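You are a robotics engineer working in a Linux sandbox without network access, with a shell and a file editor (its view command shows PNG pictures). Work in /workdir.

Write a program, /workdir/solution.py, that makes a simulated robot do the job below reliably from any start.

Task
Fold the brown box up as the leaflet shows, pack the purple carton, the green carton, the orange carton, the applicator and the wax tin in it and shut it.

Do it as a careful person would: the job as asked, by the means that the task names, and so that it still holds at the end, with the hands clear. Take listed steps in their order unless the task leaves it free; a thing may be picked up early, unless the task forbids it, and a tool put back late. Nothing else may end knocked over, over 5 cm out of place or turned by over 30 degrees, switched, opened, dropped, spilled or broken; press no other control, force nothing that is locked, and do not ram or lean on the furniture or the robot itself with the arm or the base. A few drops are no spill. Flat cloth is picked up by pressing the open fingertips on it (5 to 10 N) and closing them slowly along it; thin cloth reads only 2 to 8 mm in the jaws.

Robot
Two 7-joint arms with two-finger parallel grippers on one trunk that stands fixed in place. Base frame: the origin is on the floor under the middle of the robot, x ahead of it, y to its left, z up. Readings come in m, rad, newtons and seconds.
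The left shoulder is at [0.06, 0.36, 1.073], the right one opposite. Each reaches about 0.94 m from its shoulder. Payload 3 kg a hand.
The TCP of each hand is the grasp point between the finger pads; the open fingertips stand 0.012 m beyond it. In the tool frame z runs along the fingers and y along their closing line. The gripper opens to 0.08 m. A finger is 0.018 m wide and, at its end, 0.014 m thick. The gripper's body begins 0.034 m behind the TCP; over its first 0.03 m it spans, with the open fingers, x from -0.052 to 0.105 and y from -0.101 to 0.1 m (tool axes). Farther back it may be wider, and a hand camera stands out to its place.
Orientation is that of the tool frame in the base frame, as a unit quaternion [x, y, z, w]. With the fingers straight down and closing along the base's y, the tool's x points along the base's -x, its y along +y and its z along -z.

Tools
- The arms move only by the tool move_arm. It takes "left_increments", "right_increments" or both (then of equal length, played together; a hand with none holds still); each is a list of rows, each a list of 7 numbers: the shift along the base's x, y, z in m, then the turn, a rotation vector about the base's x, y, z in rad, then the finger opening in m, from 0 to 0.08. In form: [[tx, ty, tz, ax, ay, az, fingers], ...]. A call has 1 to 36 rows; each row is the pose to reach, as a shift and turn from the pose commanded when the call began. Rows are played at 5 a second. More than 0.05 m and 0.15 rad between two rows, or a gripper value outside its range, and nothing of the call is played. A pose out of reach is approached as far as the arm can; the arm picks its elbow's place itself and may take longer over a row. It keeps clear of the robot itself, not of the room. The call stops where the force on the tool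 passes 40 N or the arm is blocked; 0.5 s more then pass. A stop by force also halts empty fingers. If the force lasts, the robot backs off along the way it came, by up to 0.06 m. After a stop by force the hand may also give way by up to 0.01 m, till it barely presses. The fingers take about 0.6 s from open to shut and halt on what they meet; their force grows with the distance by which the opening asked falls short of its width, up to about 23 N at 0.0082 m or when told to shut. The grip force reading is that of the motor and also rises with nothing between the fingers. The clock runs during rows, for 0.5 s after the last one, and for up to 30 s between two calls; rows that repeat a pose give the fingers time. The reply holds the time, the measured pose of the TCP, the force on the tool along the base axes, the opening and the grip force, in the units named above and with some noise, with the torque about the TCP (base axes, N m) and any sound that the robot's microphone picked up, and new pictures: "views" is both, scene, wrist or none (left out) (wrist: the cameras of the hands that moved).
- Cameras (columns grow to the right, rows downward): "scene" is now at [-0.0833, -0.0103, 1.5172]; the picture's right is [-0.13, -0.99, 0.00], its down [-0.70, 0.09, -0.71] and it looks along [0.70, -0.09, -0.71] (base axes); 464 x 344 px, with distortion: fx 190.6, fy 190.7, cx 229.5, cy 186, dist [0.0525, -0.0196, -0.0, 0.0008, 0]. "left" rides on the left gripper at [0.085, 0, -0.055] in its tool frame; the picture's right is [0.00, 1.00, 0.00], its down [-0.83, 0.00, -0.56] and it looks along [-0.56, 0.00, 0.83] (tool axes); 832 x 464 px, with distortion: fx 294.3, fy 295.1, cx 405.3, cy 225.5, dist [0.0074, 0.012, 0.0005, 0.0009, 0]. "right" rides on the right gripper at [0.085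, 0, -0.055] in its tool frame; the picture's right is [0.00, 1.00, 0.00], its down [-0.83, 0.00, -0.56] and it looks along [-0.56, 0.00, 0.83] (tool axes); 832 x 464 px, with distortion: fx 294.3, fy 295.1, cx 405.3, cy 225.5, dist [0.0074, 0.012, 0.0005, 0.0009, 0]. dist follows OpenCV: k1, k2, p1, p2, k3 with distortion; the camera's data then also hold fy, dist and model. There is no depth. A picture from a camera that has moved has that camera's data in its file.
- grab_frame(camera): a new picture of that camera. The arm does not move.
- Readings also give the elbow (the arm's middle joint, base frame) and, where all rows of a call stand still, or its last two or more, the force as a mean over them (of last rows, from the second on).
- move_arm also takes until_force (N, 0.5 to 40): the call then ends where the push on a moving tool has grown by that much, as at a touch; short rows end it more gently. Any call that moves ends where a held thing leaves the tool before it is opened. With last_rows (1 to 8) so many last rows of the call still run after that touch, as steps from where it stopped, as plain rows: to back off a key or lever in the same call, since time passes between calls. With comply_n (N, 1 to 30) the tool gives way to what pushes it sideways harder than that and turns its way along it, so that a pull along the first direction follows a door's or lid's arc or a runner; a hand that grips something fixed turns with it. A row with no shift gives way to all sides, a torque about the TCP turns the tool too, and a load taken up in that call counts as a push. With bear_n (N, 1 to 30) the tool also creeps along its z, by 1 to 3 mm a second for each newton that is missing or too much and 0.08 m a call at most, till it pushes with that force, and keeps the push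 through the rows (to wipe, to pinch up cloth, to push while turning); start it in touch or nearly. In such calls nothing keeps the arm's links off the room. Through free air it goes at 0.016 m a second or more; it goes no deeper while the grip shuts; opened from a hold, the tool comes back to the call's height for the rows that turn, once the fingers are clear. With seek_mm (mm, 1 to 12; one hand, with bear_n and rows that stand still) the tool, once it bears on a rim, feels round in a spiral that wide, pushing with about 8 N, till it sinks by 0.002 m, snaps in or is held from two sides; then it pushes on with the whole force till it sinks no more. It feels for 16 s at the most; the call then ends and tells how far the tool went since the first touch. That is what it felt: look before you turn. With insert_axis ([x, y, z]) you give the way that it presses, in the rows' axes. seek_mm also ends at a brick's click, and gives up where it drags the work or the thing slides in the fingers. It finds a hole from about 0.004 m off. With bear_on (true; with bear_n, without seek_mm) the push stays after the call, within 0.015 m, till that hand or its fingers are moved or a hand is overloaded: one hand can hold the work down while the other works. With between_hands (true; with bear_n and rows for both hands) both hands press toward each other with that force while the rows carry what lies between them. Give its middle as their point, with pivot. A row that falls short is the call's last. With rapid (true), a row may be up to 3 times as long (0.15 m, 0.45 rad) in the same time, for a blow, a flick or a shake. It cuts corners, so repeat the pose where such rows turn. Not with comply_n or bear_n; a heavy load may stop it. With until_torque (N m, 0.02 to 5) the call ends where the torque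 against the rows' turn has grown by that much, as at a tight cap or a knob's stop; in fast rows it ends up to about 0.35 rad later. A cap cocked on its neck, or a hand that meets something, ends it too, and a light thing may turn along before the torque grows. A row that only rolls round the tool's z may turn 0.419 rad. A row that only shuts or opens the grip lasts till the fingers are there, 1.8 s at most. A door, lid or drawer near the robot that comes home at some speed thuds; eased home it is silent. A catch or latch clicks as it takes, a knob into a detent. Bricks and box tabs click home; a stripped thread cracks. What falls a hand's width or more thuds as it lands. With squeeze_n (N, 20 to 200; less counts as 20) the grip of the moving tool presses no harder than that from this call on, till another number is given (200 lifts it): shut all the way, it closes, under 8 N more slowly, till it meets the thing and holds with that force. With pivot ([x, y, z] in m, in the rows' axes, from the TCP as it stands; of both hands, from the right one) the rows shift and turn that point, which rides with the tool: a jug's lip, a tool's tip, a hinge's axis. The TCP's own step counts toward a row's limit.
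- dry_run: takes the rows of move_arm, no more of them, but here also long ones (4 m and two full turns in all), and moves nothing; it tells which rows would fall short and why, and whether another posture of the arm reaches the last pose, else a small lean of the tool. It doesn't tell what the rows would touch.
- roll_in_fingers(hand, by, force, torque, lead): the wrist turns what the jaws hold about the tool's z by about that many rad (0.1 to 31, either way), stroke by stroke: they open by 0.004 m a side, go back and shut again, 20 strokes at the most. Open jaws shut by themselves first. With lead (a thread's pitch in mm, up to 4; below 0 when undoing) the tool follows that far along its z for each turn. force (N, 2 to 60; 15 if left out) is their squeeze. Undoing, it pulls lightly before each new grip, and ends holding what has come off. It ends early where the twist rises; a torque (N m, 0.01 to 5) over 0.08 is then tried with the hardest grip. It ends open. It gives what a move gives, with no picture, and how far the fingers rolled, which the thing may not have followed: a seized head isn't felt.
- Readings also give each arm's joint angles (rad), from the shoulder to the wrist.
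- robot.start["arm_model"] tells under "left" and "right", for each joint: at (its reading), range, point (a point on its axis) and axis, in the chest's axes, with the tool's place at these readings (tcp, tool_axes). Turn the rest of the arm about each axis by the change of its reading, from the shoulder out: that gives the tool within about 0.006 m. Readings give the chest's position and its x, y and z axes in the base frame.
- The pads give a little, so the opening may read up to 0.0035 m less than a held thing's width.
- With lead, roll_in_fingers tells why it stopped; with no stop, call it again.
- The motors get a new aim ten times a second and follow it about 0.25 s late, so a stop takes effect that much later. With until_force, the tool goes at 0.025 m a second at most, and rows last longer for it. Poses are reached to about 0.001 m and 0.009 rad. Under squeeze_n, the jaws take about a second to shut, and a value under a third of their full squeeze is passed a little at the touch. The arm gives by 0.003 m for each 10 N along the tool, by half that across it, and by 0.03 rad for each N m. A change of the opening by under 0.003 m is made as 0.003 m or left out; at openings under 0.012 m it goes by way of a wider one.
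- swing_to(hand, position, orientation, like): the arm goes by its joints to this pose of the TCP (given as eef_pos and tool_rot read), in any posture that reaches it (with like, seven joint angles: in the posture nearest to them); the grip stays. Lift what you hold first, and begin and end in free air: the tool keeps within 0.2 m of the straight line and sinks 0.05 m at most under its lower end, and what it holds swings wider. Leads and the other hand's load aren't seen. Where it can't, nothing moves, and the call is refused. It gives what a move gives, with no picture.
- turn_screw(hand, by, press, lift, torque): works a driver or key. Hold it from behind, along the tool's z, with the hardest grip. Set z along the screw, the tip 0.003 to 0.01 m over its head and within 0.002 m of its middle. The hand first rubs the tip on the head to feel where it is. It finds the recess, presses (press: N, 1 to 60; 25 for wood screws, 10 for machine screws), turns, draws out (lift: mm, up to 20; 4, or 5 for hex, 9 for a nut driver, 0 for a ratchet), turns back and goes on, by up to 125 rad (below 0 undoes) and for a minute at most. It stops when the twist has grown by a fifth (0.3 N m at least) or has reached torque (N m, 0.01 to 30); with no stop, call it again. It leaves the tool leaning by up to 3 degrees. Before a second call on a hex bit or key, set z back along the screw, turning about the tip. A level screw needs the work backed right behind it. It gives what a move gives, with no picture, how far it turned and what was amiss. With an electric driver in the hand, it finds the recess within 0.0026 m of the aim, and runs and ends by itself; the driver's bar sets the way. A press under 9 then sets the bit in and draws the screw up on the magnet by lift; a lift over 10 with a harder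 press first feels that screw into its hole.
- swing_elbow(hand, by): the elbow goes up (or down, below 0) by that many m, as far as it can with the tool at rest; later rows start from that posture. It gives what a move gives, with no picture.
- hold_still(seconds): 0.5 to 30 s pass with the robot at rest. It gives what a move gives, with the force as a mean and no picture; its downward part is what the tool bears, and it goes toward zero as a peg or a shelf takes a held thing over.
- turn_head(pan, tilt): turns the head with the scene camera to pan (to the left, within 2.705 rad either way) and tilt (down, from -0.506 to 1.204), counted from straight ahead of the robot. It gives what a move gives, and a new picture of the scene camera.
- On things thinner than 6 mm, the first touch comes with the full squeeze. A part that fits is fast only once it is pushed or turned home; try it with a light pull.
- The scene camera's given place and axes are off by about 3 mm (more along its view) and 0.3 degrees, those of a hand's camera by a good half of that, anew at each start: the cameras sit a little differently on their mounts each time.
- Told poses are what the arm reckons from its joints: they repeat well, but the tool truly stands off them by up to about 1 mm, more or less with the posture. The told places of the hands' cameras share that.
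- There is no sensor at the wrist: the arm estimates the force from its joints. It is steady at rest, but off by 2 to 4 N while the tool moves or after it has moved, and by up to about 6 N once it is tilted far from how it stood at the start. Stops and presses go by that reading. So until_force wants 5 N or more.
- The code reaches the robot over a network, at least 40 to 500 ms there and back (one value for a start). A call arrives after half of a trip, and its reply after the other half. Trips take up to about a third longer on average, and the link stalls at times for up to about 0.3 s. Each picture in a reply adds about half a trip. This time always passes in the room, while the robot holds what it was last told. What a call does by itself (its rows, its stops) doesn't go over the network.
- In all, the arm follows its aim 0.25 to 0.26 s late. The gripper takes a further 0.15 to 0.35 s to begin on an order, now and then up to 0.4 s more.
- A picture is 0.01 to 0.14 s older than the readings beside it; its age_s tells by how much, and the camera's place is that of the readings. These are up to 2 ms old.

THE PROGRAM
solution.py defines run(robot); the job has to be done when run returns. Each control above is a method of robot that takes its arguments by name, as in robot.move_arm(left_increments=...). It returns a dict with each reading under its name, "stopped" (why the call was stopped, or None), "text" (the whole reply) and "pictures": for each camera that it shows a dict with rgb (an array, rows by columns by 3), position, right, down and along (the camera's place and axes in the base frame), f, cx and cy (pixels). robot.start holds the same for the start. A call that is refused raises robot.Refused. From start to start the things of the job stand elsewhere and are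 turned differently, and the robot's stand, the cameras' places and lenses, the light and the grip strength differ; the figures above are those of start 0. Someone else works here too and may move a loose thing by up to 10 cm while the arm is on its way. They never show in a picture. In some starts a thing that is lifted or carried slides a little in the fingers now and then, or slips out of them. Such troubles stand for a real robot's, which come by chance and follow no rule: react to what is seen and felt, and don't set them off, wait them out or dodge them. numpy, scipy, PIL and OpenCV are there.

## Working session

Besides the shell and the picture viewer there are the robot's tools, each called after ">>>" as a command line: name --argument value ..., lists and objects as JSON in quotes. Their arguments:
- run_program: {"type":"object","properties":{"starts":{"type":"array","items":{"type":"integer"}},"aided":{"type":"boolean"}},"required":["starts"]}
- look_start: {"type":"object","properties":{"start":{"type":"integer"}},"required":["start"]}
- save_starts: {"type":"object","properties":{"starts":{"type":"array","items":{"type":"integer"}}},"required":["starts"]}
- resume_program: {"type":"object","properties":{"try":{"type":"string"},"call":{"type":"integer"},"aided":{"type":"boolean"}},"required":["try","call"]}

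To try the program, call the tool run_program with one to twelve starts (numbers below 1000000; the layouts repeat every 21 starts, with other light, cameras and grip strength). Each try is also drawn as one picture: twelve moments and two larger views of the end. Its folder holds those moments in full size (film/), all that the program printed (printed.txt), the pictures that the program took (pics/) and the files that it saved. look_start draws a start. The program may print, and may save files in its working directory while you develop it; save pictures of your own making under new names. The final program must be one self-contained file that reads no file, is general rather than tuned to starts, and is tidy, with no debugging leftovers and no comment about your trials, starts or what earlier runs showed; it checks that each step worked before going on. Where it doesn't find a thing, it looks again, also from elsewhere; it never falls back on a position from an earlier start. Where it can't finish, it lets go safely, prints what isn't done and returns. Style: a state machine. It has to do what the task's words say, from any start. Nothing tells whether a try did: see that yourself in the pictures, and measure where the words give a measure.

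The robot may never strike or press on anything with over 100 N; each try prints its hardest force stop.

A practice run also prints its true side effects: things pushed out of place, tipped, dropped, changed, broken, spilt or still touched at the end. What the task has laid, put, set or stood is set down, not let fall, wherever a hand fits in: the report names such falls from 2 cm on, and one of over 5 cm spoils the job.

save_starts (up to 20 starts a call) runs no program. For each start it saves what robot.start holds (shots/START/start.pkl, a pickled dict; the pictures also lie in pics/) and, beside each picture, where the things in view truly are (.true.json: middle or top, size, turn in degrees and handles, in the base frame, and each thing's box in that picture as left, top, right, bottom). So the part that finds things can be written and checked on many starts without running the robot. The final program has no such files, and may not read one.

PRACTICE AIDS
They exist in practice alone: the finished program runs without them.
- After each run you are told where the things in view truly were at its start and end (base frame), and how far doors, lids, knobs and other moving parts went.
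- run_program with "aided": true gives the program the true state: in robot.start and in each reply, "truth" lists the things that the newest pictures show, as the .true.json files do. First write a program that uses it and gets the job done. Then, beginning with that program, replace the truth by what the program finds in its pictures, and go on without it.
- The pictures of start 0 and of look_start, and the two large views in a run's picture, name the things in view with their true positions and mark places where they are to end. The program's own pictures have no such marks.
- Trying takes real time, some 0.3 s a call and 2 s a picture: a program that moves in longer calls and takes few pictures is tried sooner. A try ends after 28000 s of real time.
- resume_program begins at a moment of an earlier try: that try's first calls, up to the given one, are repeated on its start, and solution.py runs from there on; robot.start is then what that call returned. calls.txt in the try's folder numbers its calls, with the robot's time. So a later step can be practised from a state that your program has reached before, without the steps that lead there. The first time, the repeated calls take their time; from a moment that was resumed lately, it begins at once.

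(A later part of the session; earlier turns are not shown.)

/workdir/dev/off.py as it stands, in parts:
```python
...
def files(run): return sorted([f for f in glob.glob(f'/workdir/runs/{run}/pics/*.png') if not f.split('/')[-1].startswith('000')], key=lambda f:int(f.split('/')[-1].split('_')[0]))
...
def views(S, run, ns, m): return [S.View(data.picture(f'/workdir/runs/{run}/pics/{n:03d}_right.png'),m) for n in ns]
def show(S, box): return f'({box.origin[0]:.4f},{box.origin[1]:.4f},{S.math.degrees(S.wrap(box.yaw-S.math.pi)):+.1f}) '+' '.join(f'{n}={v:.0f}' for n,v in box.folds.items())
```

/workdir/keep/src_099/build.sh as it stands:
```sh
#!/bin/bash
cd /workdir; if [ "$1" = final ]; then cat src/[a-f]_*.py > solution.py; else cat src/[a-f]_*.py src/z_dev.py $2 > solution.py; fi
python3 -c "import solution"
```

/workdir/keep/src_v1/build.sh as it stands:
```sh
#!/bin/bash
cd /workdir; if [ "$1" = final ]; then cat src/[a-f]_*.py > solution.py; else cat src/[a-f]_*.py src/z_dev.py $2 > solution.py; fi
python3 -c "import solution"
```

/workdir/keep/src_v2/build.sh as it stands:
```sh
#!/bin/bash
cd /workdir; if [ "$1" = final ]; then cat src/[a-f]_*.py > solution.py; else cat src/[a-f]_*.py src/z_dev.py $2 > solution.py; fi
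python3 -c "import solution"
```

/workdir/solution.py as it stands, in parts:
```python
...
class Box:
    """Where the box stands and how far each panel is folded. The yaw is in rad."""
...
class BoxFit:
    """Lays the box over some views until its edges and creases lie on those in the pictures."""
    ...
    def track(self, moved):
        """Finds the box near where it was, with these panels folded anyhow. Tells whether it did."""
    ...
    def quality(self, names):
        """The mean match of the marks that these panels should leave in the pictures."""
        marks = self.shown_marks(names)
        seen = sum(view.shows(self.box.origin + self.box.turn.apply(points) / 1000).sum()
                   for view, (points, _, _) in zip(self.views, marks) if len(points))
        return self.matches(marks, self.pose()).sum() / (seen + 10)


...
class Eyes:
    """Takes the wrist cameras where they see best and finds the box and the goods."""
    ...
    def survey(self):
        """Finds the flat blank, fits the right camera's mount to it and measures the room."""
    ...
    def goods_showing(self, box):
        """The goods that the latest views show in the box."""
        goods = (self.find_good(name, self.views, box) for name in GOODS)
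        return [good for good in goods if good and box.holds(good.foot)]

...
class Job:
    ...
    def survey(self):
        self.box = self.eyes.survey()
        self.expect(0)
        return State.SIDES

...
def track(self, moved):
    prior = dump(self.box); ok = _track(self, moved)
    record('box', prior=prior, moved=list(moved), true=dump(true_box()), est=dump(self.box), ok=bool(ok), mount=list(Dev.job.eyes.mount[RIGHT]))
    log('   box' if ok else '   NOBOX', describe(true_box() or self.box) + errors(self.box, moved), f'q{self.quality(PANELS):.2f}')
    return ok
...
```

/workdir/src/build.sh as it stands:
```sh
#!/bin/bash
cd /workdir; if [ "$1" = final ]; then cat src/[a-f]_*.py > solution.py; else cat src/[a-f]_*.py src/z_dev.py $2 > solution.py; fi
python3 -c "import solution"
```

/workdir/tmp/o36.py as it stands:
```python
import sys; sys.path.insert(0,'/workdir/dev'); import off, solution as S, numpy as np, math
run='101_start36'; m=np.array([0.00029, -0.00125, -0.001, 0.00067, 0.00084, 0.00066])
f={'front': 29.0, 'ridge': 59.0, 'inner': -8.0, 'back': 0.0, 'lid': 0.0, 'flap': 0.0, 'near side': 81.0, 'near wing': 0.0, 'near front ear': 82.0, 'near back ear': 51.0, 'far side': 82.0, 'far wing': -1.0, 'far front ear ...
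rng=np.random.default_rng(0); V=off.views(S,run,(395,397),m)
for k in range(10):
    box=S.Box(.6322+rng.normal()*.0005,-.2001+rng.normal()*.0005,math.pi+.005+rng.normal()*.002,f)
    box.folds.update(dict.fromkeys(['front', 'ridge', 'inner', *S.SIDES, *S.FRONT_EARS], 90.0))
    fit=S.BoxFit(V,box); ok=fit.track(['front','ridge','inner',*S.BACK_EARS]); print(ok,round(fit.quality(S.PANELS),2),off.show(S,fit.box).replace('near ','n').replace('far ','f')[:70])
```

```bash
cd /workdir; src/build.sh final; awk 'length>120{print FILENAME": "FNR": "length}' solution.py; python3 -m pyflakes solution.py 2>&1 | head; python3 tmp/o36.py; cat > tmp/o34b.py <<'E'
import sys; sys.path.insert(0,'/workdir/dev'); import off, solution as S, numpy as np, math, data, glob
run='101_start34'; m,room=off.survey(S,run)
V=off.views(S,run,(912,914),m)
f=dict.fromkeys(S.HINGED,90.); f.update({'back':60,'lid':25,'flap':101,'near wing':52,'far wing':54,'near back ear':85,'far back ear':85})
box=S.Box(.63,-.185,math.pi+.03,f)
E=S.Eyes(None); E.room=room; E.views=V; n=len(E.goods_showing(box))
fit=S.BoxFit(V,box,open_lid=n>1); print(n,fit.track(['back','lid']),round(fit.quality(S.PANELS),2),off.show(S,fit.box)[:100])
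E
python3 tmp/o34b.py; tail -22 tmp/reg.txt | cut -c1-150; cp solution.py keep/final_v3.py; cp -r src keep/src_v3
```

```text
python3.13: No module named pyflakes
True 0.93 (0.6331,-0.2018,+0.0) front=89 ridge=94 inner=79 back=0 lid=0 flap=0 n
True 0.93 (0.6330,-0.2018,+0.0) front=89 ridge=94 inner=79 back=0 lid=0 flap=0 n
True 0.93 (0.6330,-0.2019,+0.1) front=89 ridge=94 inner=79 back=0 lid=0 flap=0 n
True 0.93 (0.6330,-0.2018,+0.0) front=89 ridge=94 inner=79 back=0 lid=0 flap=0 n
True 0.91 (0.6332,-0.2020,-0.0) front=89 ridge=88 inner=85 back=0 lid=0 flap=0 n
True 0.91 (0.6331,-0.2019,-0.0) front=89 ridge=94 inner=79 back=0 lid=0 flap=0 n
True 0.93 (0.6331,-0.2018,+0.0) front=89 ridge=94 inner=79 back=0 lid=0 flap=0 n
True 0.91 (0.6332,-0.2019,-0.0) front=89 ridge=94 inner=79 back=0 lid=0 flap=0 n
True 0.93 (0.6331,-0.2018,+0.0) front=89 ridge=94 inner=79 back=0 lid=0 flap=0 n
True 0.93 (0.6331,-0.2019,+0.0) front=89 ridge=94 inner=79 back=0 lid=0 flap=0 n
3 True 0.87 (0.6418,-0.1859,+2.2) front=89 ridge=89 inner=90 back=52 lid=55 flap=102 near side=90 near wing=53 n
098_start15 1405 ['back', 'lid'] T(BW15 LID-1 FW90) old True d1.1  | new True d1.1  q0.93 4s
098_start15 1452 ['back', 'lid'] T(BW30 LID-0 FW90) old True d1.1  | new True d1.1  q0.87 4s
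098_start15 2031 ['back', 'lid'] T(BW90 LID89 FW90) old True d1.5 BW+15 LID-16 | new True d2.1  q1.02 4s
098_start15 2064 ['back', 'lid'] T(BW90 LID91 FW90) old True d1.1  | new True d1.1  q0.92 4s
098_start18 792 ['front', 'ridge'] T(BW0 LID-0 FW32) old True d0.8 WT-3 | new True d0.8 WT-3 q0.99 3s
098_start18 866 ['front', 'ridge'] T(BW-0 LID0 FW90) old True d1.5  | new True d1.1  q1.04 4s
098_start18 1310 ['back', 'lid'] T(BW15 LID-1 FW90) old True d0.6  | new True d0.6  q0.92 4s
098_start18 1349 ['back', 'lid'] T(BW29 LID-1 FW90) old True d0.4 LID+3 | new True d0.3  q0.91 4s
098_start18 1880 ['back', 'lid'] T(BW90 LID89 FW90) old True d1.4  | new True d1.4  q0.95 4s
098_start18 1910 ['back', 'lid'] T(BW90 LID91 FW90) old True d1.2  | new True d1.2  q0.95 4s
098_start19 831 ['front', 'ridge'] T(BW-0 LID0 FW33) old True d1.8 FW-3 | new True d1.8 FW-3 q0.99 4s
098_start19 930 ['front', 'ridge'] T(BW-0 LID0 FW90) old True d2.2  | new True d1.7  q1.00 4s
098_start19 1341 ['back', 'lid'] T(BW14 LID-1 FW90) old True d1.0 LID+4 | new True d1.1  q0.99 4s
098_start19 1381 ['back', 'lid'] T(BW29 LID-1 FW90) old True d1.3 LID+3 | new True d1.3 LID+3 q0.93 4s
098_start19 1856 ['back', 'lid'] T(BW90 LID89 FW90) old True d2.5  | new True d2.5  q0.96 4s
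098_start19 1887 ['back', 'lid'] T(BW90 LID91 FW90) old True d2.5 LW-7 | new True d2.5 LW-7 q0.87 4s
096_start15 696 ['front', 'ridge'] T(BW0 LID-0 FW32) old False d0.6 FW+3 WT-11 IW+48 | new True d0.7 FW-3 WT-23 IW+28 q0.89 4s
096_start15 720 ['front', 'ridge'] T(BW0 LID-0 FW32) old False d0.8 FW+5 WT-22 IW+48 | new False d2.3 RBE+9 LBE+12 FW-30 WT-23 IW+48 q0.25 15s
096_start15 753 ['front', 'ridge'] T(BW0 LID-0 FW32) old False d0.7 FW+3 WT-8 IW+48 | new False d2.3 RBE+9 LBE+12 FW-30 WT-23 IW+48 q0.24 14s
096_start15 777 ['front', 'ridge'] T(BW0 LID-0 FW32) old True d0.7 WT-25 IW+26 | new True d0.7 WT-25 IW+26 q0.89 4s
096_start15 894 ['front', 'ridge'] T(BW0 LID-0 FW52) old True d0.8 RFE+8 LFE+8 WT-13 IW+12 | new True d0.8 RFE+8 LFE+8 WT-13 IW+12 q0.99 4s
096_start15 1007 ['front', 'ridge'] T(BW-0 LID0 FW52) old True d0.8 RFE+8 LFE+8 WT-18 IW+18 | new True d0.8 RFE+8 LFE+8 WT-18 IW+18 q1.00 4s
```

>>> run_program --starts '[55,57,39,40,41,43,50,51,52,53]' --aided false

```text
start 55: the program ran to its end; ended at 2171 s after 852 calls; force stops 2, the hardest at 40 N; side effects: none; picture: runs/107_start55/film.png
truly, at the start (base frame, m): brown box middle [0.676, -0.224, 0.741], turned -173.0 degrees; purple carton middle [0.589, 0.235, 0.757], turned -115.0 degrees; brown box inside top [0.676, -0.226, 0.743], turned -173.0 degrees; green carton middle [0.648, 0.207, 0.753], turned -115.0 degrees; orange carton middle [0.705, 0.18, 0.754], turned -115.0 degrees; applicator middle [0.759, 0.155, 0.755], turned -115.0 degrees; wax tin middle [0.818, 0.127, 0.754], turned -115.0 degrees; brown box right side middle [0.548, -0.239, 0.741], turned to 0.0 degrees (shut 90.0, open 0.0); brown box right front ear middle [0.535, -0.122, 0.741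], turned to -0.0 degrees (shut 90.0, open 0.0); brown box right back ear middle [0.562, -0.356, 0.741], turned to 0.0 degrees (shut 90.0, open 0.0); brown box front wall middle [0.662, -0.107, 0.741], turned to -0.0 degrees (shut 90.0, open 0.0); brown box back wall middle [0.689, -0.342, 0.741], turned to -0.0 degrees (shut 90.0, open 0.0); brown box wall top middle [0.659, -0.077, 0.741], turned to -0.0 degrees (shut 90.0, open 0.0); brown box inner wall middle [0.655, -0.048, 0.741], turned to -0.0 degrees (shut 90.0, open 0.0); brown box right lid wing middle [0.586, -0.471, 0.741], turned to 0.0 degrees (shut 90.0, open 0.0); brown box left side middle [0.803, -0.21, 0.741], turned to 0.0 degrees (shut 90.0, open 0.0)
truly, at the end (base frame, m): wax tin middle [0.682, -0.232, 0.753], turned -97.0 degrees; teal towel middle [0.698, -0.72, 0.759], its own corners [[0.714, -0.713, 0.741], [0.76, -0.8, 0.741], [0.714, -0.752, 0.791], [0.6, -0.624, 0.741]], 29% lying open; blue goods tray middle [0.702, 0.182, 0.744], turned -115.0 degrees; brown box back wall middle [0.646, -0.275, 0.768], turned to 90.5 degrees (shut 90.0, open 0.0)
truly, parts that move: brown box right side turns from 90 (shut) to 0 (open) degrees: 0 at the start, 0 to 141.6 on the way, 89.4 at the end; brown box right front ear turns from 90 (shut) to 0 (open) degrees: -0 at the start, -14.3 to 140.8 on the way, 89.6 at the end; brown box right back ear turns from 90 (shut) to 0 (open) degrees: 0 at the start, -14.3 to 150.2 on the way, 90 at the end; brown box front wall turns from 90 (shut) to 0 (open) degrees: -0 at the start, -0.7 to 90.5 on the way, 89.5 at the end; brown box back wall turns from 90 (shut) to 0 (open) degrees: -0 at the start, -1.2 to 90.5 on the way, 90.5 at the end;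 brown box wall top turns from 90 (shut) to 0 (open) degrees: -0 at the start, -0.1 to 114.8 on the way, 90.4 at the end; brown box inner wall turns from 90 (shut) to 0 (open) degrees: -0 at the start, -2 to 99.5 on the way, 88.8 at the end; brown box right lid wing turns from 90 (shut) to 0 (open) degrees: 0 at the start, 0 to 94.5 on the way, 88 at the end

start 57: the program ran to its end; ended at 2059 s after 715 calls; force stops 3, the hardest at 40 N; side effects: none; picture: runs/107_start57/film.png
truly, at the start (base frame, m): brown box middle [0.7, -0.225, 0.741], turned 178.0 degrees; purple carton middle [0.589, 0.063, 0.757], turned -84.0 degrees; brown box inside top [0.7, -0.227, 0.743], turned 178.0 degrees; green carton middle [0.653, 0.07, 0.753], turned -84.0 degrees; orange carton middle [0.717, 0.077, 0.754], turned -84.0 degrees; applicator middle [0.776, 0.083, 0.755], turned -84.0 degrees; wax tin middle [0.84, 0.09, 0.754], turned -84.0 degrees; brown box right side middle [0.572, -0.22, 0.741], turned to 0.0 degrees (shut 90.0, open 0.0); brown box right front ear middle [0.578, -0.102, 0.741], turned to -0.0 degrees (shut 90.0, open 0.0); brown box right back ear middle [0.568, -0.337, 0.741], turned to 0.0 degrees (shut 90.0, open 0.0); brown box front wall middle [0.705, -0.107, 0.741], turned to -0.0 degrees (shut 90.0, open 0.0); brown box back wall middle [0.695, -0.343, 0.741], turned to -0.0 degrees (shut 90.0, open 0.0); brown box wall top middle [0.707, -0.077, 0.741], turned to -0.0 degrees (shut 90.0, open 0.0); brown box right lid wing middle [0.573, -0.455, 0.741], turned to 0.0 degrees (shut 90.0, open 0.0); brown box inner wall middle [0.708, -0.048, 0.741], turned to -0.0 degrees (shut 90.0, open 0.0); blue goods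 tray middle [0.713, 0.076, 0.744], turned -84.0 degrees
truly, at the end (base frame, m): brown box middle [0.636, -0.215, 0.741], turned -176.0 degrees; purple carton middle [0.687, -0.186, 0.756], turned -86.0 degrees; green carton middle [0.592, -0.263, 0.752], turned -86.0 degrees; orange carton middle [0.637, -0.192, 0.753], turned -86.0 degrees; wax tin middle [0.68, -0.264, 0.753], turned -171.0 degrees; teal towel middle [0.698, -0.77, 0.759], its own corners [[0.714, -0.763, 0.741], [0.76, -0.85, 0.741], [0.714, -0.802, 0.791], [0.6, -0.674, 0.741]], 29% lying open; brown box back wall middle [0.642, -0.306, 0.768], turned to 90.2 degrees (shut 90.0, open 0.0)
truly, parts that move: brown box right side turns from 90 (shut) to 0 (open) degrees: 0 at the start, 0 to 142.9 on the way, 89.5 at the end; brown box right front ear turns from 90 (shut) to 0 (open) degrees: -0 at the start, -18.4 to 140.8 on the way, 89.6 at the end; brown box right back ear turns from 90 (shut) to 0 (open) degrees: 0 at the start, -18.3 to 149.8 on the way, 89.8 at the end; brown box front wall turns from 90 (shut) to 0 (open) degrees: -0 at the start, -0.2 to 90.5 on the way, 89.5 at the end; brown box back wall turns from 90 (shut) to 0 (open) degrees: -0 at the start, -1.6 to 90.2 on the way, 90.2 at the end; brown box wall top turns from 90 (shut) to 0 (open) degrees: -0 at the start, -0.1 to 118.7 on the way, 90.8 at the end; brown box right lid wing turns from 90 (shut) to 0 (open) degrees: 0 at the start, 0 to 95 on the way, 88 at the end; brown box inner wall turns from 90 (shut) to 0 (open) degrees: -0 at the start, -3.3 to 108.7 on the way, 88.4 at the end

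start 39: the program ran to its end; ended at 1924 s after 744 calls; force stops 1, the hardest at 40 N; side effects: none; picture: runs/107_start39/film.png
truly, at the start (base frame, m): brown box middle [0.691, -0.232, 0.741], turned -175.0 degrees; purple carton middle [0.578, 0.115, 0.757], turned -86.0 degrees; brown box inside top [0.691, -0.233, 0.743], turned -175.0 degrees; green carton middle [0.643, 0.119, 0.753], turned -86.0 degrees; orange carton middle [0.707, 0.123, 0.754], turned -86.0 degrees; applicator middle [0.766, 0.127, 0.755], turned -86.0 degrees; wax tin middle [0.831, 0.131, 0.754], turned -86.0 degrees; brown box right side middle [0.563, -0.243, 0.741], turned to 0.0 degrees (shut 90.0, open 0.0); brown box right front ear middle [0.554, -0.126, 0.741], turned to -0.0 degrees (shut 90.0, open 0.0); brown box right back ear middle [0.573, -0.36, 0.741], turned to 0.0 degrees (shut 90.0, open 0.0); brown box front wall middle [0.681, -0.114, 0.741], turned to -0.0 degrees (shut 90.0, open 0.0); brown box wall top middle [0.679, -0.084, 0.741], turned to -0.0 degrees (shut 90.0, open 0.0); brown box back wall middle [0.701, -0.35, 0.741], turned to -0.0 degrees (shut 90.0, open 0.0); brown box inner wall middle [0.676, -0.055, 0.741], turned to -0.0 degrees (shut 90.0, open 0.0); brown box left side middle [0.819, -0.221, 0.741], turned to 0.0 degrees (shut 90.0, open 0.0); brown box right lid wing middle [0.594, -0.476, 0.741], turned to 0.0 degrees (shut 90.0, open 0.0)
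truly, at the end (base frame, m): brown box middle [0.626, -0.177, 0.741], turned -175.0 degrees; wax tin middle [0.669, -0.224, 0.753], turned -7.0 degrees; teal towel middle [0.698, -0.72, 0.759], its own corners [[0.714, -0.713, 0.741], [0.76, -0.8, 0.741], [0.714, -0.752, 0.791], [0.6, -0.624, 0.741]], 29% lying open; brown box back wall middle [0.633, -0.268, 0.768], turned to 90.5 degrees (shut 90.0, open 0.0); blue goods tray middle [0.703, 0.123, 0.744], turned -86.0 degrees
truly, parts that move: brown box right side turns from 90 (shut) to 0 (open) degrees: 0 at the start, 0 to 142.5 on the way, 89.4 at the end; brown box right front ear turns from 90 (shut) to 0 (open) degrees: -0 at the start, -17.4 to 139.8 on the way, 89.6 at the end; brown box right back ear turns from 90 (shut) to 0 (open) degrees: 0 at the start, -17.3 to 149.8 on the way, 90 at the end; brown box front wall turns from 90 (shut) to 0 (open) degrees: -0 at the start, -0.7 to 90.5 on the way, 89.5 at the end; brown box wall top turns from 90 (shut) to 0 (open) degrees: -0 at the start, -0.1 to 110.1 on the way, 89.8 at the end; brown box back wall turns from 90 (shut) to 0 (open) degrees: -0 at the start, -1.8 to 90.5 on the way, 90.5 at the end; brown box inner wall turns from 90 (shut) to 0 (open) degrees: -0 at the start, -2.5 to 109.3 on the way, 89.4 at the end; brown box left side turns from 90 (shut) to 0 (open) degrees: 0 at the start, 0 to 141.5 on the way, 89.4 at the end

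start 40: the program ran to its end; ended at 2227 s after 814 calls; force stops 6, the hardest at 43 N; side effects: none; picture: runs/107_start40/film.png
truly, at the start (base frame, m): brown box middle [0.714, -0.244, 0.741], turned -178.0 degrees; purple carton middle [0.589, 0.093, 0.757], turned -55.0 degrees; brown box inside top [0.714, -0.246, 0.743], turned -178.0 degrees; green carton middle [0.643, 0.13, 0.753], turned -55.0 degrees; orange carton middle [0.695, 0.166, 0.754], turned -55.0 degrees; applicator middle [0.744, 0.2, 0.755], turned -55.0 degrees; wax tin middle [0.797, 0.237, 0.754], turned -55.0 degrees; brown box right side middle [0.585, -0.248, 0.741], turned to 0.0 degrees (shut 90.0, open 0.0); brown box right front ear middle [0.582, -0.13, 0.741], turned to -0.0 degrees (shut 90.0, open 0.0); brown box right back ear middle [0.589, -0.365, 0.741], turned to 0.0 degrees (shut 90.0, open 0.0); blue goods tray middle [0.692, 0.164, 0.744], turned -55.0 degrees; brown box front wall middle [0.71, -0.126, 0.741], turned to -0.0 degrees (shut 90.0, open 0.0); brown box wall top middle [0.709, -0.096, 0.741], turned to -0.0 degrees (shut 90.0, open 0.0); brown box inner wall middle [0.708, -0.066, 0.741], turned to -0.0 degrees (shut 90.0, open 0.0); brown box back wall middle [0.717, -0.362, 0.741], turned to -0.0 degrees (shut 90.0, open 0.0); brown box right lid wing middle [0.603, -0.482, 0.741], turned to 0.0 degrees (shut 90.0, open 0.0)
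truly, at the end (base frame, m): brown box middle [0.634, -0.185, 0.741], turned -176.0 degrees; wax tin middle [0.677, -0.233, 0.753], turned -35.0 degrees; teal towel middle [0.698, -0.72, 0.759], its own corners [[0.714, -0.713, 0.741], [0.76, -0.8, 0.741], [0.714, -0.752, 0.791], [0.6, -0.624, 0.741]], 29% lying open; blue goods tray middle [0.692, 0.164, 0.744], turned -55.0 degrees; brown box back wall middle [0.641, -0.276, 0.768], turned to 90.5 degrees (shut 90.0, open 0.0)
truly, parts that move: brown box right side turns from 90 (shut) to 0 (open) degrees: 0 at the start, 0 to 142.4 on the way, 89.3 at the end; brown box right front ear turns from 90 (shut) to 0 (open) degrees: -0 at the start, -16.9 to 142.1 on the way, 89.6 at the end; brown box right back ear turns from 90 (shut) to 0 (open) degrees: 0 at the start, -16.9 to 149 on the way, 90 at the end; brown box front wall turns from 90 (shut) to 0 (open) degrees: -0 at the start, -0.3 to 90.5 on the way, 89.5 at the end; brown box wall top turns from 90 (shut) to 0 (open) degrees: -0 at the start, -0.1 to 110.7 on the way, 90.3 at the end; brown box inner wall turns from 90 (shut) to 0 (open) degrees: -0 at the start, -1.7 to 111.3 on the way, 88.9 at the end; brown box back wall turns from 90 (shut) to 0 (open) degrees: -0 at the start, -1.1 to 90.5 on the way, 90.5 at the end; brown box right lid wing turns from 90 (shut) to 0 (open) degrees: 0 at the start, 0 to 95.7 on the way, 88 at the end

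start 41: the program ran to its end; ended at 2206 s after 701 calls; force stops 0; side effects: none; picture: runs/107_start41/film.png
truly, at the start (base frame, m): brown box middle [0.663, -0.265, 0.741], turned 164.0 degrees; purple carton middle [0.605, 0.103, 0.757], turned -99.0 degrees; brown box inside top [0.662, -0.267, 0.743], turned 164.0 degrees; green carton middle [0.669, 0.093, 0.753], turned -99.0 degrees; orange carton middle [0.733, 0.082, 0.754], turned -99.0 degrees; applicator middle [0.791, 0.073, 0.755], turned -99.0 degrees; wax tin middle [0.855, 0.062, 0.754], turned -99.0 degrees; brown box right side middle [0.539, -0.231, 0.741], turned to -0.0 degrees (shut 90.0, open 0.0); brown box right back ear middle [0.508, -0.344, 0.741], turned to 0.0 degrees (shut 90.0, open 0.0); brown box right front ear middle [0.571, -0.117, 0.741], turned to -0.0 degrees (shut 90.0, open 0.0); brown box back wall middle [0.631, -0.379, 0.741], turned to -0.0 degrees (shut 90.0, open 0.0); brown box front wall middle [0.694, -0.151, 0.741], turned to -0.0 degrees (shut 90.0, open 0.0); brown box wall top middle [0.702, -0.122, 0.741], turned to -0.0 degrees (shut 90.0, open 0.0); brown box right lid wing middle [0.486, -0.46, 0.741], turned to 0.0 degrees (shut 90.0, open 0.0); brown box inner wall middle [0.71, -0.094, 0.741], turned to -0.0 degrees (shut 90.0, open 0.0); brown box lid middle [0.601, -0.488, 0.741], turned to -0.0 degrees (shut 90.0, open 0.0)
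truly, at the end (base frame, m): brown box middle [0.639, -0.193, 0.741], turned -176.0 degrees; wax tin middle [0.683, -0.241, 0.753], turned -170.0 degrees; teal towel middle [0.698, -0.77, 0.759], its own corners [[0.714, -0.763, 0.741], [0.76, -0.85, 0.741], [0.714, -0.802, 0.791], [0.6, -0.674, 0.741]], 29% lying open; brown box back wall middle [0.646, -0.284, 0.768], turned to 90.5 degrees (shut 90.0, open 0.0)
truly, parts that move: brown box right side turns from 90 (shut) to 0 (open) degrees: -0 at the start, -0.2 to 143.4 on the way, 89.6 at the end; brown box right back ear turns from 90 (shut) to 0 (open) degrees: 0 at the start, -19.7 to 150.8 on the way, 90 at the end; brown box right front ear turns from 90 (shut) to 0 (open) degrees: -0 at the start, -19.7 to 139.8 on the way, 89.6 at the end; brown box back wall turns from 90 (shut) to 0 (open) degrees: -0 at the start, -1 to 90.5 on the way, 90.5 at the end; brown box front wall turns from 90 (shut) to 0 (open) degrees: -0 at the start, -0.2 to 90.5 on the way, 89.5 at the end; brown box wall top turns from 90 (shut) to 0 (open) degrees: -0 at the start, -0.1 to 110.6 on the way, 90.3 at the end; brown box right lid wing turns from 90 (shut) to 0 (open) degrees: 0 at the start, 0 to 100 on the way, 88 at the end; brown box inner wall turns from 90 (shut) to 0 (open) degrees: -0 at the start, -2.8 to 108.7 on the way, 88.9 at the end

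start 43: the program ran to its end; ended at 2195 s after 796 calls; force stops 3, the hardest at 40 N; side effects: none; picture: runs/107_start43/film.png
truly, at the start (base frame, m): brown box middle [0.668, -0.23, 0.741], turned 160.0 degrees; purple carton middle [0.588, 0.091, 0.757], turned -87.0 degrees; brown box inside top [0.668, -0.232, 0.743], turned 160.0 degrees; green carton middle [0.653, 0.095, 0.753], turned -87.0 degrees; orange carton middle [0.717, 0.099, 0.754], turned -87.0 degrees; applicator middle [0.776, 0.102, 0.755], turned -87.0 degrees; wax tin middle [0.841, 0.106, 0.754], turned -87.0 degrees; brown box right side middle [0.548, -0.186, 0.741], turned to -0.0 degrees (shut 90.0, open 0.0); brown box right back ear middle [0.508, -0.296, 0.741], turned to 0.0 degrees (shut 90.0, open 0.0); brown box back wall middle [0.627, -0.341, 0.741], turned to -0.0 degrees (shut 90.0, open 0.0); brown box right front ear middle [0.589, -0.076, 0.741], turned to -0.0 degrees (shut 90.0, open 0.0); brown box front wall middle [0.709, -0.119, 0.741], turned to -0.0 degrees (shut 90.0, open 0.0); brown box wall top middle [0.72, -0.091, 0.741], turned to -0.0 degrees (shut 90.0, open 0.0); brown box left side middle [0.789, -0.274, 0.741], turned to 0.0 degrees (shut 90.0, open 0.0); brown box inner wall middle [0.73, -0.064, 0.741], turned to -0.0 degrees (shut 90.0, open 0.0); brown box left back ear middle [0.748, -0.385, 0.741], turned to 0.0 degrees (shut 90.0, open 0.0)
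truly, at the end (base frame, m): brown box middle [0.637, -0.191, 0.741], turned -176.0 degrees; wax tin middle [0.68, -0.238, 0.753], turned 6.0 degrees; teal towel middle [0.698, -0.72, 0.759], its own corners [[0.714, -0.713, 0.741], [0.76, -0.8, 0.741], [0.714, -0.752, 0.791], [0.6, -0.624, 0.741]], 29% lying open; brown box back wall middle [0.644, -0.282, 0.768], turned to 90.4 degrees (shut 90.0, open 0.0)
truly, parts that move: brown box right side turns from 90 (shut) to 0 (open) degrees: -0 at the start, -0 to 142 on the way, 89.3 at the end; brown box right back ear turns from 90 (shut) to 0 (open) degrees: 0 at the start, -15.8 to 151.2 on the way, 90 at the end; brown box back wall turns from 90 (shut) to 0 (open) degrees: -0 at the start, -0.7 to 90.4 on the way, 90.4 at the end; brown box right front ear turns from 90 (shut) to 0 (open) degrees: -0 at the start, -15.9 to 139.9 on the way, 89.6 at the end; brown box front wall turns from 90 (shut) to 0 (open) degrees: -0 at the start, -0.2 to 90.5 on the way, 89.5 at the end; brown box wall top turns from 90 (shut) to 0 (open) degrees: -0 at the start, -0.1 to 126.1 on the way, 90.6 at the end; brown box left side turns from 90 (shut) to 0 (open) degrees: 0 at the start, 0 to 141.2 on the way, 89.3 at the end; brown box inner wall turns from 90 (shut) to 0 (open) degrees: -0 at the start, -1.5 to 109.6 on the way, 88.6 at the end

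start 50: the program ran to its end; ended at 1905 s after 727 calls; force stops 2, the hardest at 40 N; side effects: none; picture: runs/107_start50/film.png
truly, at the start (base frame, m): brown box middle [0.679, -0.132, 0.741], turned 171.0 degrees; purple carton middle [0.687, 0.262, 0.757], turned -98.0 degrees; brown box inside top [0.679, -0.134, 0.743], turned 171.0 degrees; green carton middle [0.751, 0.253, 0.753], turned -98.0 degrees; orange carton middle [0.814, 0.243, 0.754], turned -98.0 degrees; applicator middle [0.873, 0.235, 0.755], turned -98.0 degrees; wax tin middle [0.937, 0.225, 0.754], turned -98.0 degrees; brown box right side middle [0.553, -0.112, 0.741], turned to 0.0 degrees (shut 90.0, open 0.0); brown box right back ear middle [0.535, -0.228, 0.741], turned to 0.0 degrees (shut 90.0, open 0.0); brown box right front ear middle [0.571, 0.004, 0.741], turned to -0.0 degrees (shut 90.0, open 0.0); brown box back wall middle [0.661, -0.249, 0.741], turned to -0.0 degrees (shut 90.0, open 0.0); brown box front wall middle [0.698, -0.015, 0.741], turned to -0.0 degrees (shut 90.0, open 0.0); brown box right lid wing middle [0.526, -0.346, 0.741], turned to 0.0 degrees (shut 90.0, open 0.0); brown box wall top middle [0.702, 0.014, 0.741], turned to -0.0 degrees (shut 90.0, open 0.0); brown box inner wall middle [0.707, 0.043, 0.741], turned to -0.0 degrees (shut 90.0, open 0.0); brown box lid middle [0.643, -0.361, 0.741], turned to 0.0 degrees (shut 90.0, open 0.0)
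truly, at the end (base frame, m): wax tin middle [0.681, -0.223, 0.753], turned -155.0 degrees; teal towel middle [0.698, -0.62, 0.759], its own corners [[0.714, -0.613, 0.741], [0.76, -0.7, 0.741], [0.714, -0.652, 0.791], [0.599, -0.525, 0.741]], 29% lying open; brown box back wall middle [0.644, -0.265, 0.768], turned to 90.5 degrees (shut 90.0, open 0.0)
truly, parts that move: brown box right side turns from 90 (shut) to 0 (open) degrees: 0 at the start, 0 to 142.9 on the way, 89.3 at the end; brown box right back ear turns from 90 (shut) to 0 (open) degrees: 0 at the start, -18.2 to 150.3 on the way, 90 at the end; brown box right front ear turns from 90 (shut) to 0 (open) degrees: -0 at the start, -18.3 to 140.9 on the way, 89.6 at the end; brown box back wall turns from 90 (shut) to 0 (open) degrees: -0 at the start, -2 to 90.5 on the way, 90.5 at the end; brown box front wall turns from 90 (shut) to 0 (open) degrees: -0 at the start, -0.2 to 90.5 on the way, 89.5 at the end; brown box right lid wing turns from 90 (shut) to 0 (open) degrees: 0 at the start, 0 to 99.5 on the way, 88 at the end; brown box wall top turns from 90 (shut) to 0 (open) degrees: -0 at the start, -0 to 111.1 on the way, 90.4 at the end; brown box inner wall turns from 90 (shut) to 0 (open) degrees: -0 at the start, -2.7 to 108.5 on the way, 88.8 at the end

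start 51: the program ran to its end; ended at 2007 s after 762 calls; force stops 2, the hardest at 40 N; side effects: none; picture: runs/107_start51/film.png
truly, at the start (base frame, m): brown box middle [0.683, -0.227, 0.741], turned -171.0 degrees; purple carton middle [0.586, 0.068, 0.757], turned -85.0 degrees; brown box inside top [0.683, -0.229, 0.743], turned -171.0 degrees; green carton middle [0.65, 0.074, 0.753], turned -85.0 degrees; orange carton middle [0.714, 0.08, 0.754], turned -85.0 degrees; applicator middle [0.773, 0.086, 0.755], turned -85.0 degrees; wax tin middle [0.838, 0.092, 0.754], turned -85.0 degrees; brown box right side middle [0.556, -0.247, 0.741], turned to 0.0 degrees (shut 90.0, open 0.0); brown box right back ear middle [0.574, -0.363, 0.741], turned to 0.0 degrees (shut 90.0, open 0.0); brown box back wall middle [0.701, -0.344, 0.741], turned to -0.0 degrees (shut 90.0, open 0.0); brown box right front ear middle [0.538, -0.13, 0.741], turned to -0.0 degrees (shut 90.0, open 0.0); brown box front wall middle [0.665, -0.11, 0.741], turned to -0.0 degrees (shut 90.0, open 0.0); brown box right lid wing middle [0.602, -0.477, 0.741], turned to 0.0 degrees (shut 90.0, open 0.0); brown box left side middle [0.809, -0.207, 0.741], turned to 0.0 degrees (shut 90.0, open 0.0); brown box lid middle [0.718, -0.455, 0.741], turned to 0.0 degrees (shut 90.0, open 0.0); brown box wall top middle [0.66, -0.08, 0.741], turned to -0.0 degrees (shut 90.0, open 0.0)
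truly, at the end (base frame, m): brown box middle [0.64, -0.21, 0.741], turned -176.0 degrees; purple carton middle [0.691, -0.18, 0.756], turned -86.0 degrees; green carton middle [0.594, -0.257, 0.752], turned -86.0 degrees; orange carton middle [0.641, -0.186, 0.753], turned -86.0 degrees; wax tin middle [0.684, -0.259, 0.753], turned 9.0 degrees; teal towel middle [0.698, -0.77, 0.759], its own corners [[0.714, -0.763, 0.741], [0.76, -0.85, 0.741], [0.714, -0.802, 0.791], [0.6, -0.674, 0.741]], 29% lying open; brown box back wall middle [0.646, -0.302, 0.768], turned to 89.5 degrees (shut 90.0, open 0.0)
truly, parts that move: brown box right side turns from 90 (shut) to 0 (open) degrees: 0 at the start, 0 to 142.8 on the way, 89.4 at the end; brown box right back ear turns from 90 (shut) to 0 (open) degrees: 0 at the start, -18.1 to 151.6 on the way, 89.6 at the end; brown box back wall turns from 90 (shut) to 0 (open) degrees: -0 at the start, -1.5 to 89.5 on the way, 89.5 at the end; brown box right front ear turns from 90 (shut) to 0 (open) degrees: -0 at the start, -18.1 to 139 on the way, 89.6 at the end; brown box front wall turns from 90 (shut) to 0 (open) degrees: -0 at the start, -0.2 to 90.5 on the way, 89.5 at the end; brown box right lid wing turns from 90 (shut) to 0 (open) degrees: 0 at the start, 0 to 96 on the way, 88 at the end; brown box left side turns from 90 (shut) to 0 (open) degrees: 0 at the start, 0 to 141.8 on the way, 89.4 at the end; brown box lid turns from 90 (shut) to 0 (open) degrees: 0 at the start, -0.8 to 91.6 on the way, 91.6 at the end

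start 52: the program ran to its end; ended at 1854 s after 709 calls; force stops 0; side effects: none; picture: runs/107_start52/film.png
truly, at the start (base frame, m): brown box middle [0.669, -0.189, 0.741], turned 159.0 degrees; purple carton middle [0.686, 0.147, 0.757], turned -77.0 degrees; brown box inside top [0.668, -0.191, 0.743], turned 159.0 degrees; green carton middle [0.749, 0.161, 0.753], turned -77.0 degrees; orange carton middle [0.812, 0.175, 0.754], turned -77.0 degrees; applicator middle [0.869, 0.189, 0.755], turned -77.0 degrees; wax tin middle [0.932, 0.203, 0.754], turned -77.0 degrees; brown box back wall middle [0.626, -0.299, 0.741], turned to -0.0 degrees (shut 90.0, open 0.0); brown box right back ear middle [0.507, -0.252, 0.741], turned to 0.0 degrees (shut 90.0, open 0.0); brown box right side middle [0.55, -0.142, 0.741], turned to 0.0 degrees (shut 90.0, open 0.0); brown box lid middle [0.584, -0.404, 0.741], turned to -0.0 degrees (shut 90.0, open 0.0); brown box right lid wing middle [0.473, -0.364, 0.741], turned to 0.0 degrees (shut 90.0, open 0.0); brown box left back ear middle [0.745, -0.345, 0.741], turned to 0.0 degrees (shut 90.0, open 0.0); brown box left side middle [0.788, -0.236, 0.741], turned to 0.0 degrees (shut 90.0, open 0.0); brown box left lid wing middle [0.693, -0.451, 0.741], turned to 0.0 degrees (shut 90.0, open 0.0); brown box front wall middle [0.712, -0.079, 0.741], turned to -0.0 degrees (shut 90.0, open 0.0)
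truly, at the end (base frame, m): wax tin middle [0.669, -0.235, 0.753], turned -149.0 degrees; teal towel middle [0.698, -0.72, 0.759], its own corners [[0.714, -0.713, 0.741], [0.76, -0.8, 0.741], [0.714, -0.752, 0.791], [0.6, -0.624, 0.741]], 29% lying open; brown box back wall middle [0.633, -0.28, 0.768], turned to 90.5 degrees (shut 90.0, open 0.0)
truly, parts that move: brown box back wall turns from 90 (shut) to 0 (open) degrees: -0 at the start, -1.4 to 90.5 on the way, 90.5 at the end; brown box right back ear turns from 90 (shut) to 0 (open) degrees: 0 at the start, -19.5 to 150.4 on the way, 90 at the end; brown box right side turns from 90 (shut) to 0 (open) degrees: 0 at the start, -0.1 to 143.3 on the way, 89.6 at the end; brown box lid turns from 90 (shut) to 0 (open) degrees: -0 at the start, -0.7 to 90.6 on the way, 90.6 at the end; brown box right lid wing turns from 90 (shut) to 0 (open) degrees: 0 at the start, 0 to 101.4 on the way, 88 at the end; brown box left back ear turns from 90 (shut) to 0 (open) degrees: 0 at the start, -11.4 to 146.1 on the way, 90.1 at the end; brown box left side turns from 90 (shut) to 0 (open) degrees: 0 at the start, 0 to 141.4 on the way, 89.3 at the end; brown box left lid wing turns from 90 (shut) to 0 (open) degrees: 0 at the start, -0.1 to 94.3 on the way, 88 at the end

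start 53: the program ran to its end; ended at 2367 s after 824 calls; force stops 5, the hardest at 40 N; side effects: none; picture: runs/107_start53/film.png
truly, at the start (base frame, m): brown box middle [0.697, -0.196, 0.741], turned 165.0 degrees; purple carton middle [0.591, 0.213, 0.757], turned -102.0 degrees; brown box inside top [0.697, -0.198, 0.743], turned 165.0 degrees; green carton middle [0.654, 0.199, 0.753], turned -102.0 degrees; orange carton middle [0.717, 0.186, 0.754], turned -102.0 degrees; applicator middle [0.775, 0.173, 0.755], turned -102.0 degrees; wax tin middle [0.838, 0.16, 0.754], turned -102.0 degrees; brown box right back ear middle [0.543, -0.276, 0.741], turned to 0.0 degrees (shut 90.0, open 0.0); brown box right side middle [0.573, -0.162, 0.741], turned to 0.0 degrees (shut 90.0, open 0.0); brown box back wall middle [0.666, -0.31, 0.741], turned to -0.0 degrees (shut 90.0, open 0.0); brown box right lid wing middle [0.522, -0.392, 0.741], turned to 0.0 degrees (shut 90.0, open 0.0); brown box right front ear middle [0.604, -0.049, 0.741], turned to -0.0 degrees (shut 90.0, open 0.0); brown box lid middle [0.636, -0.419, 0.741], turned to 0.0 degrees (shut 90.0, open 0.0); brown box front wall middle [0.728, -0.082, 0.741], turned to -0.0 degrees (shut 90.0, open 0.0); blue goods tray middle [0.713, 0.187, 0.744], turned -102.0 degrees; brown box left back ear middle [0.79, -0.343, 0.741], turned to 0.0 degrees (shut 90.0, open 0.0)
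truly, at the end (base frame, m): brown box middle [0.636, -0.183, 0.741], turned -176.0 degrees; wax tin middle [0.679, -0.229, 0.753], turned -22.0 degrees; teal towel middle [0.698, -0.72, 0.759], its own corners [[0.714, -0.713, 0.741], [0.76, -0.8, 0.741], [0.714, -0.752, 0.791], [0.6, -0.624, 0.741]], 29% lying open; blue goods tray middle [0.713, 0.187, 0.744], turned -102.0 degrees; brown box back wall middle [0.643, -0.274, 0.768], turned to 90.5 degrees (shut 90.0, open 0.0)
truly, parts that move: brown box right back ear turns from 90 (shut) to 0 (open) degrees: 0 at the start, -19.5 to 147.5 on the way, 90 at the end; brown box right side turns from 90 (shut) to 0 (open) degrees: 0 at the start, 0 to 143.3 on the way, 89.4 at the end; brown box back wall turns from 90 (shut) to 0 (open) degrees: -0 at the start, -1.3 to 90.5 on the way, 90.5 at the end; brown box right lid wing turns from 90 (shut) to 0 (open) degrees: 0 at the start, 0 to 92.4 on the way, 88 at the end; brown box right front ear turns from 90 (shut) to 0 (open) degrees: -0 at the start, -19.5 to 140.7 on the way, 89.6 at the end; brown box lid turns from 90 (shut) to 0 (open) degrees: 0 at the start, -0.8 to 90.9 on the way, 90.9 at the end; brown box front wall turns from 90 (shut) to 0 (open) degrees: -0 at the start, -0.9 to 90.5 on the way, 89.5 at the end; brown box left back ear turns from 90 (shut) to 0 (open) degrees: 0 at the start, -10.9 to 145.3 on the way, 90 at the end
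```

```bash
cd /workdir; cmp solution.py keep/final_v3.py && echo same; for s in 55 57 39 40 41 43 50 51 52 53; do d=runs/107_start$s; echo "$s printed: [$(cat $d/printed.txt | head -3)] $(ls $d) $(ls $d/pics/*.png | wc -l)" | tr '\n' ' '; echo; done
cat > tmp/ends.py <<'E'
import sys; sys.path.insert(0,'/workdir/dev'); import off
from PIL import Image, ImageDraw
def sheet(runs, out):
    W,H=520,290
    im=Image.new('RGB',(W*3,H*len(runs)))
    for r,run in enumerate(runs):
        F=off.files(run)
        for c,f in enumerate((F[-7],F[-2],F[-1])):
            p=Image.open(f).convert('RGB').crop((130,20,690,332)).resize((W,H),Image.LANCZOS)
            ImageDraw.Draw(p).text((4,4),run+' '+f.split('/')[-1],fill=(255,255,0))
            im.paste(p,(c*W,r*H))
    im.save(out)
R=[f'{sys.argv[1]}_start{s}' for s in sys.argv[2:]]
sheet(R[:5],'/workdir/tmp/ends_a.png')
if R[5:]: sheet(R[5:],'/workdir/tmp/ends_b.png')
E
python3 tmp/ends.py 107 55 57 39 40 41 43 50 51 52 53
```

```text
same
55 printed: [] calls.txt film film.png pics printed.txt solution.py 152 
57 printed: [] calls.txt film film.png pics printed.txt solution.py 126 
39 printed: [] calls.txt film film.png pics printed.txt solution.py 124 
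40 printed: [] calls.txt film film.png pics printed.txt solution.py 139 
41 printed: [] calls.txt film film.png pics printed.txt solution.py 122 
43 printed: [] calls.txt film film.png pics printed.txt solution.py 144 
50 printed: [] calls.txt film film.png pics printed.txt solution.py 126 
51 printed: [] calls.txt film film.png pics printed.txt solution.py 132 
52 printed: [] calls.txt film film.png pics printed.txt solution.py 120 
53 printed: [] calls.txt film film.png pics printed.txt solution.py 144 
```

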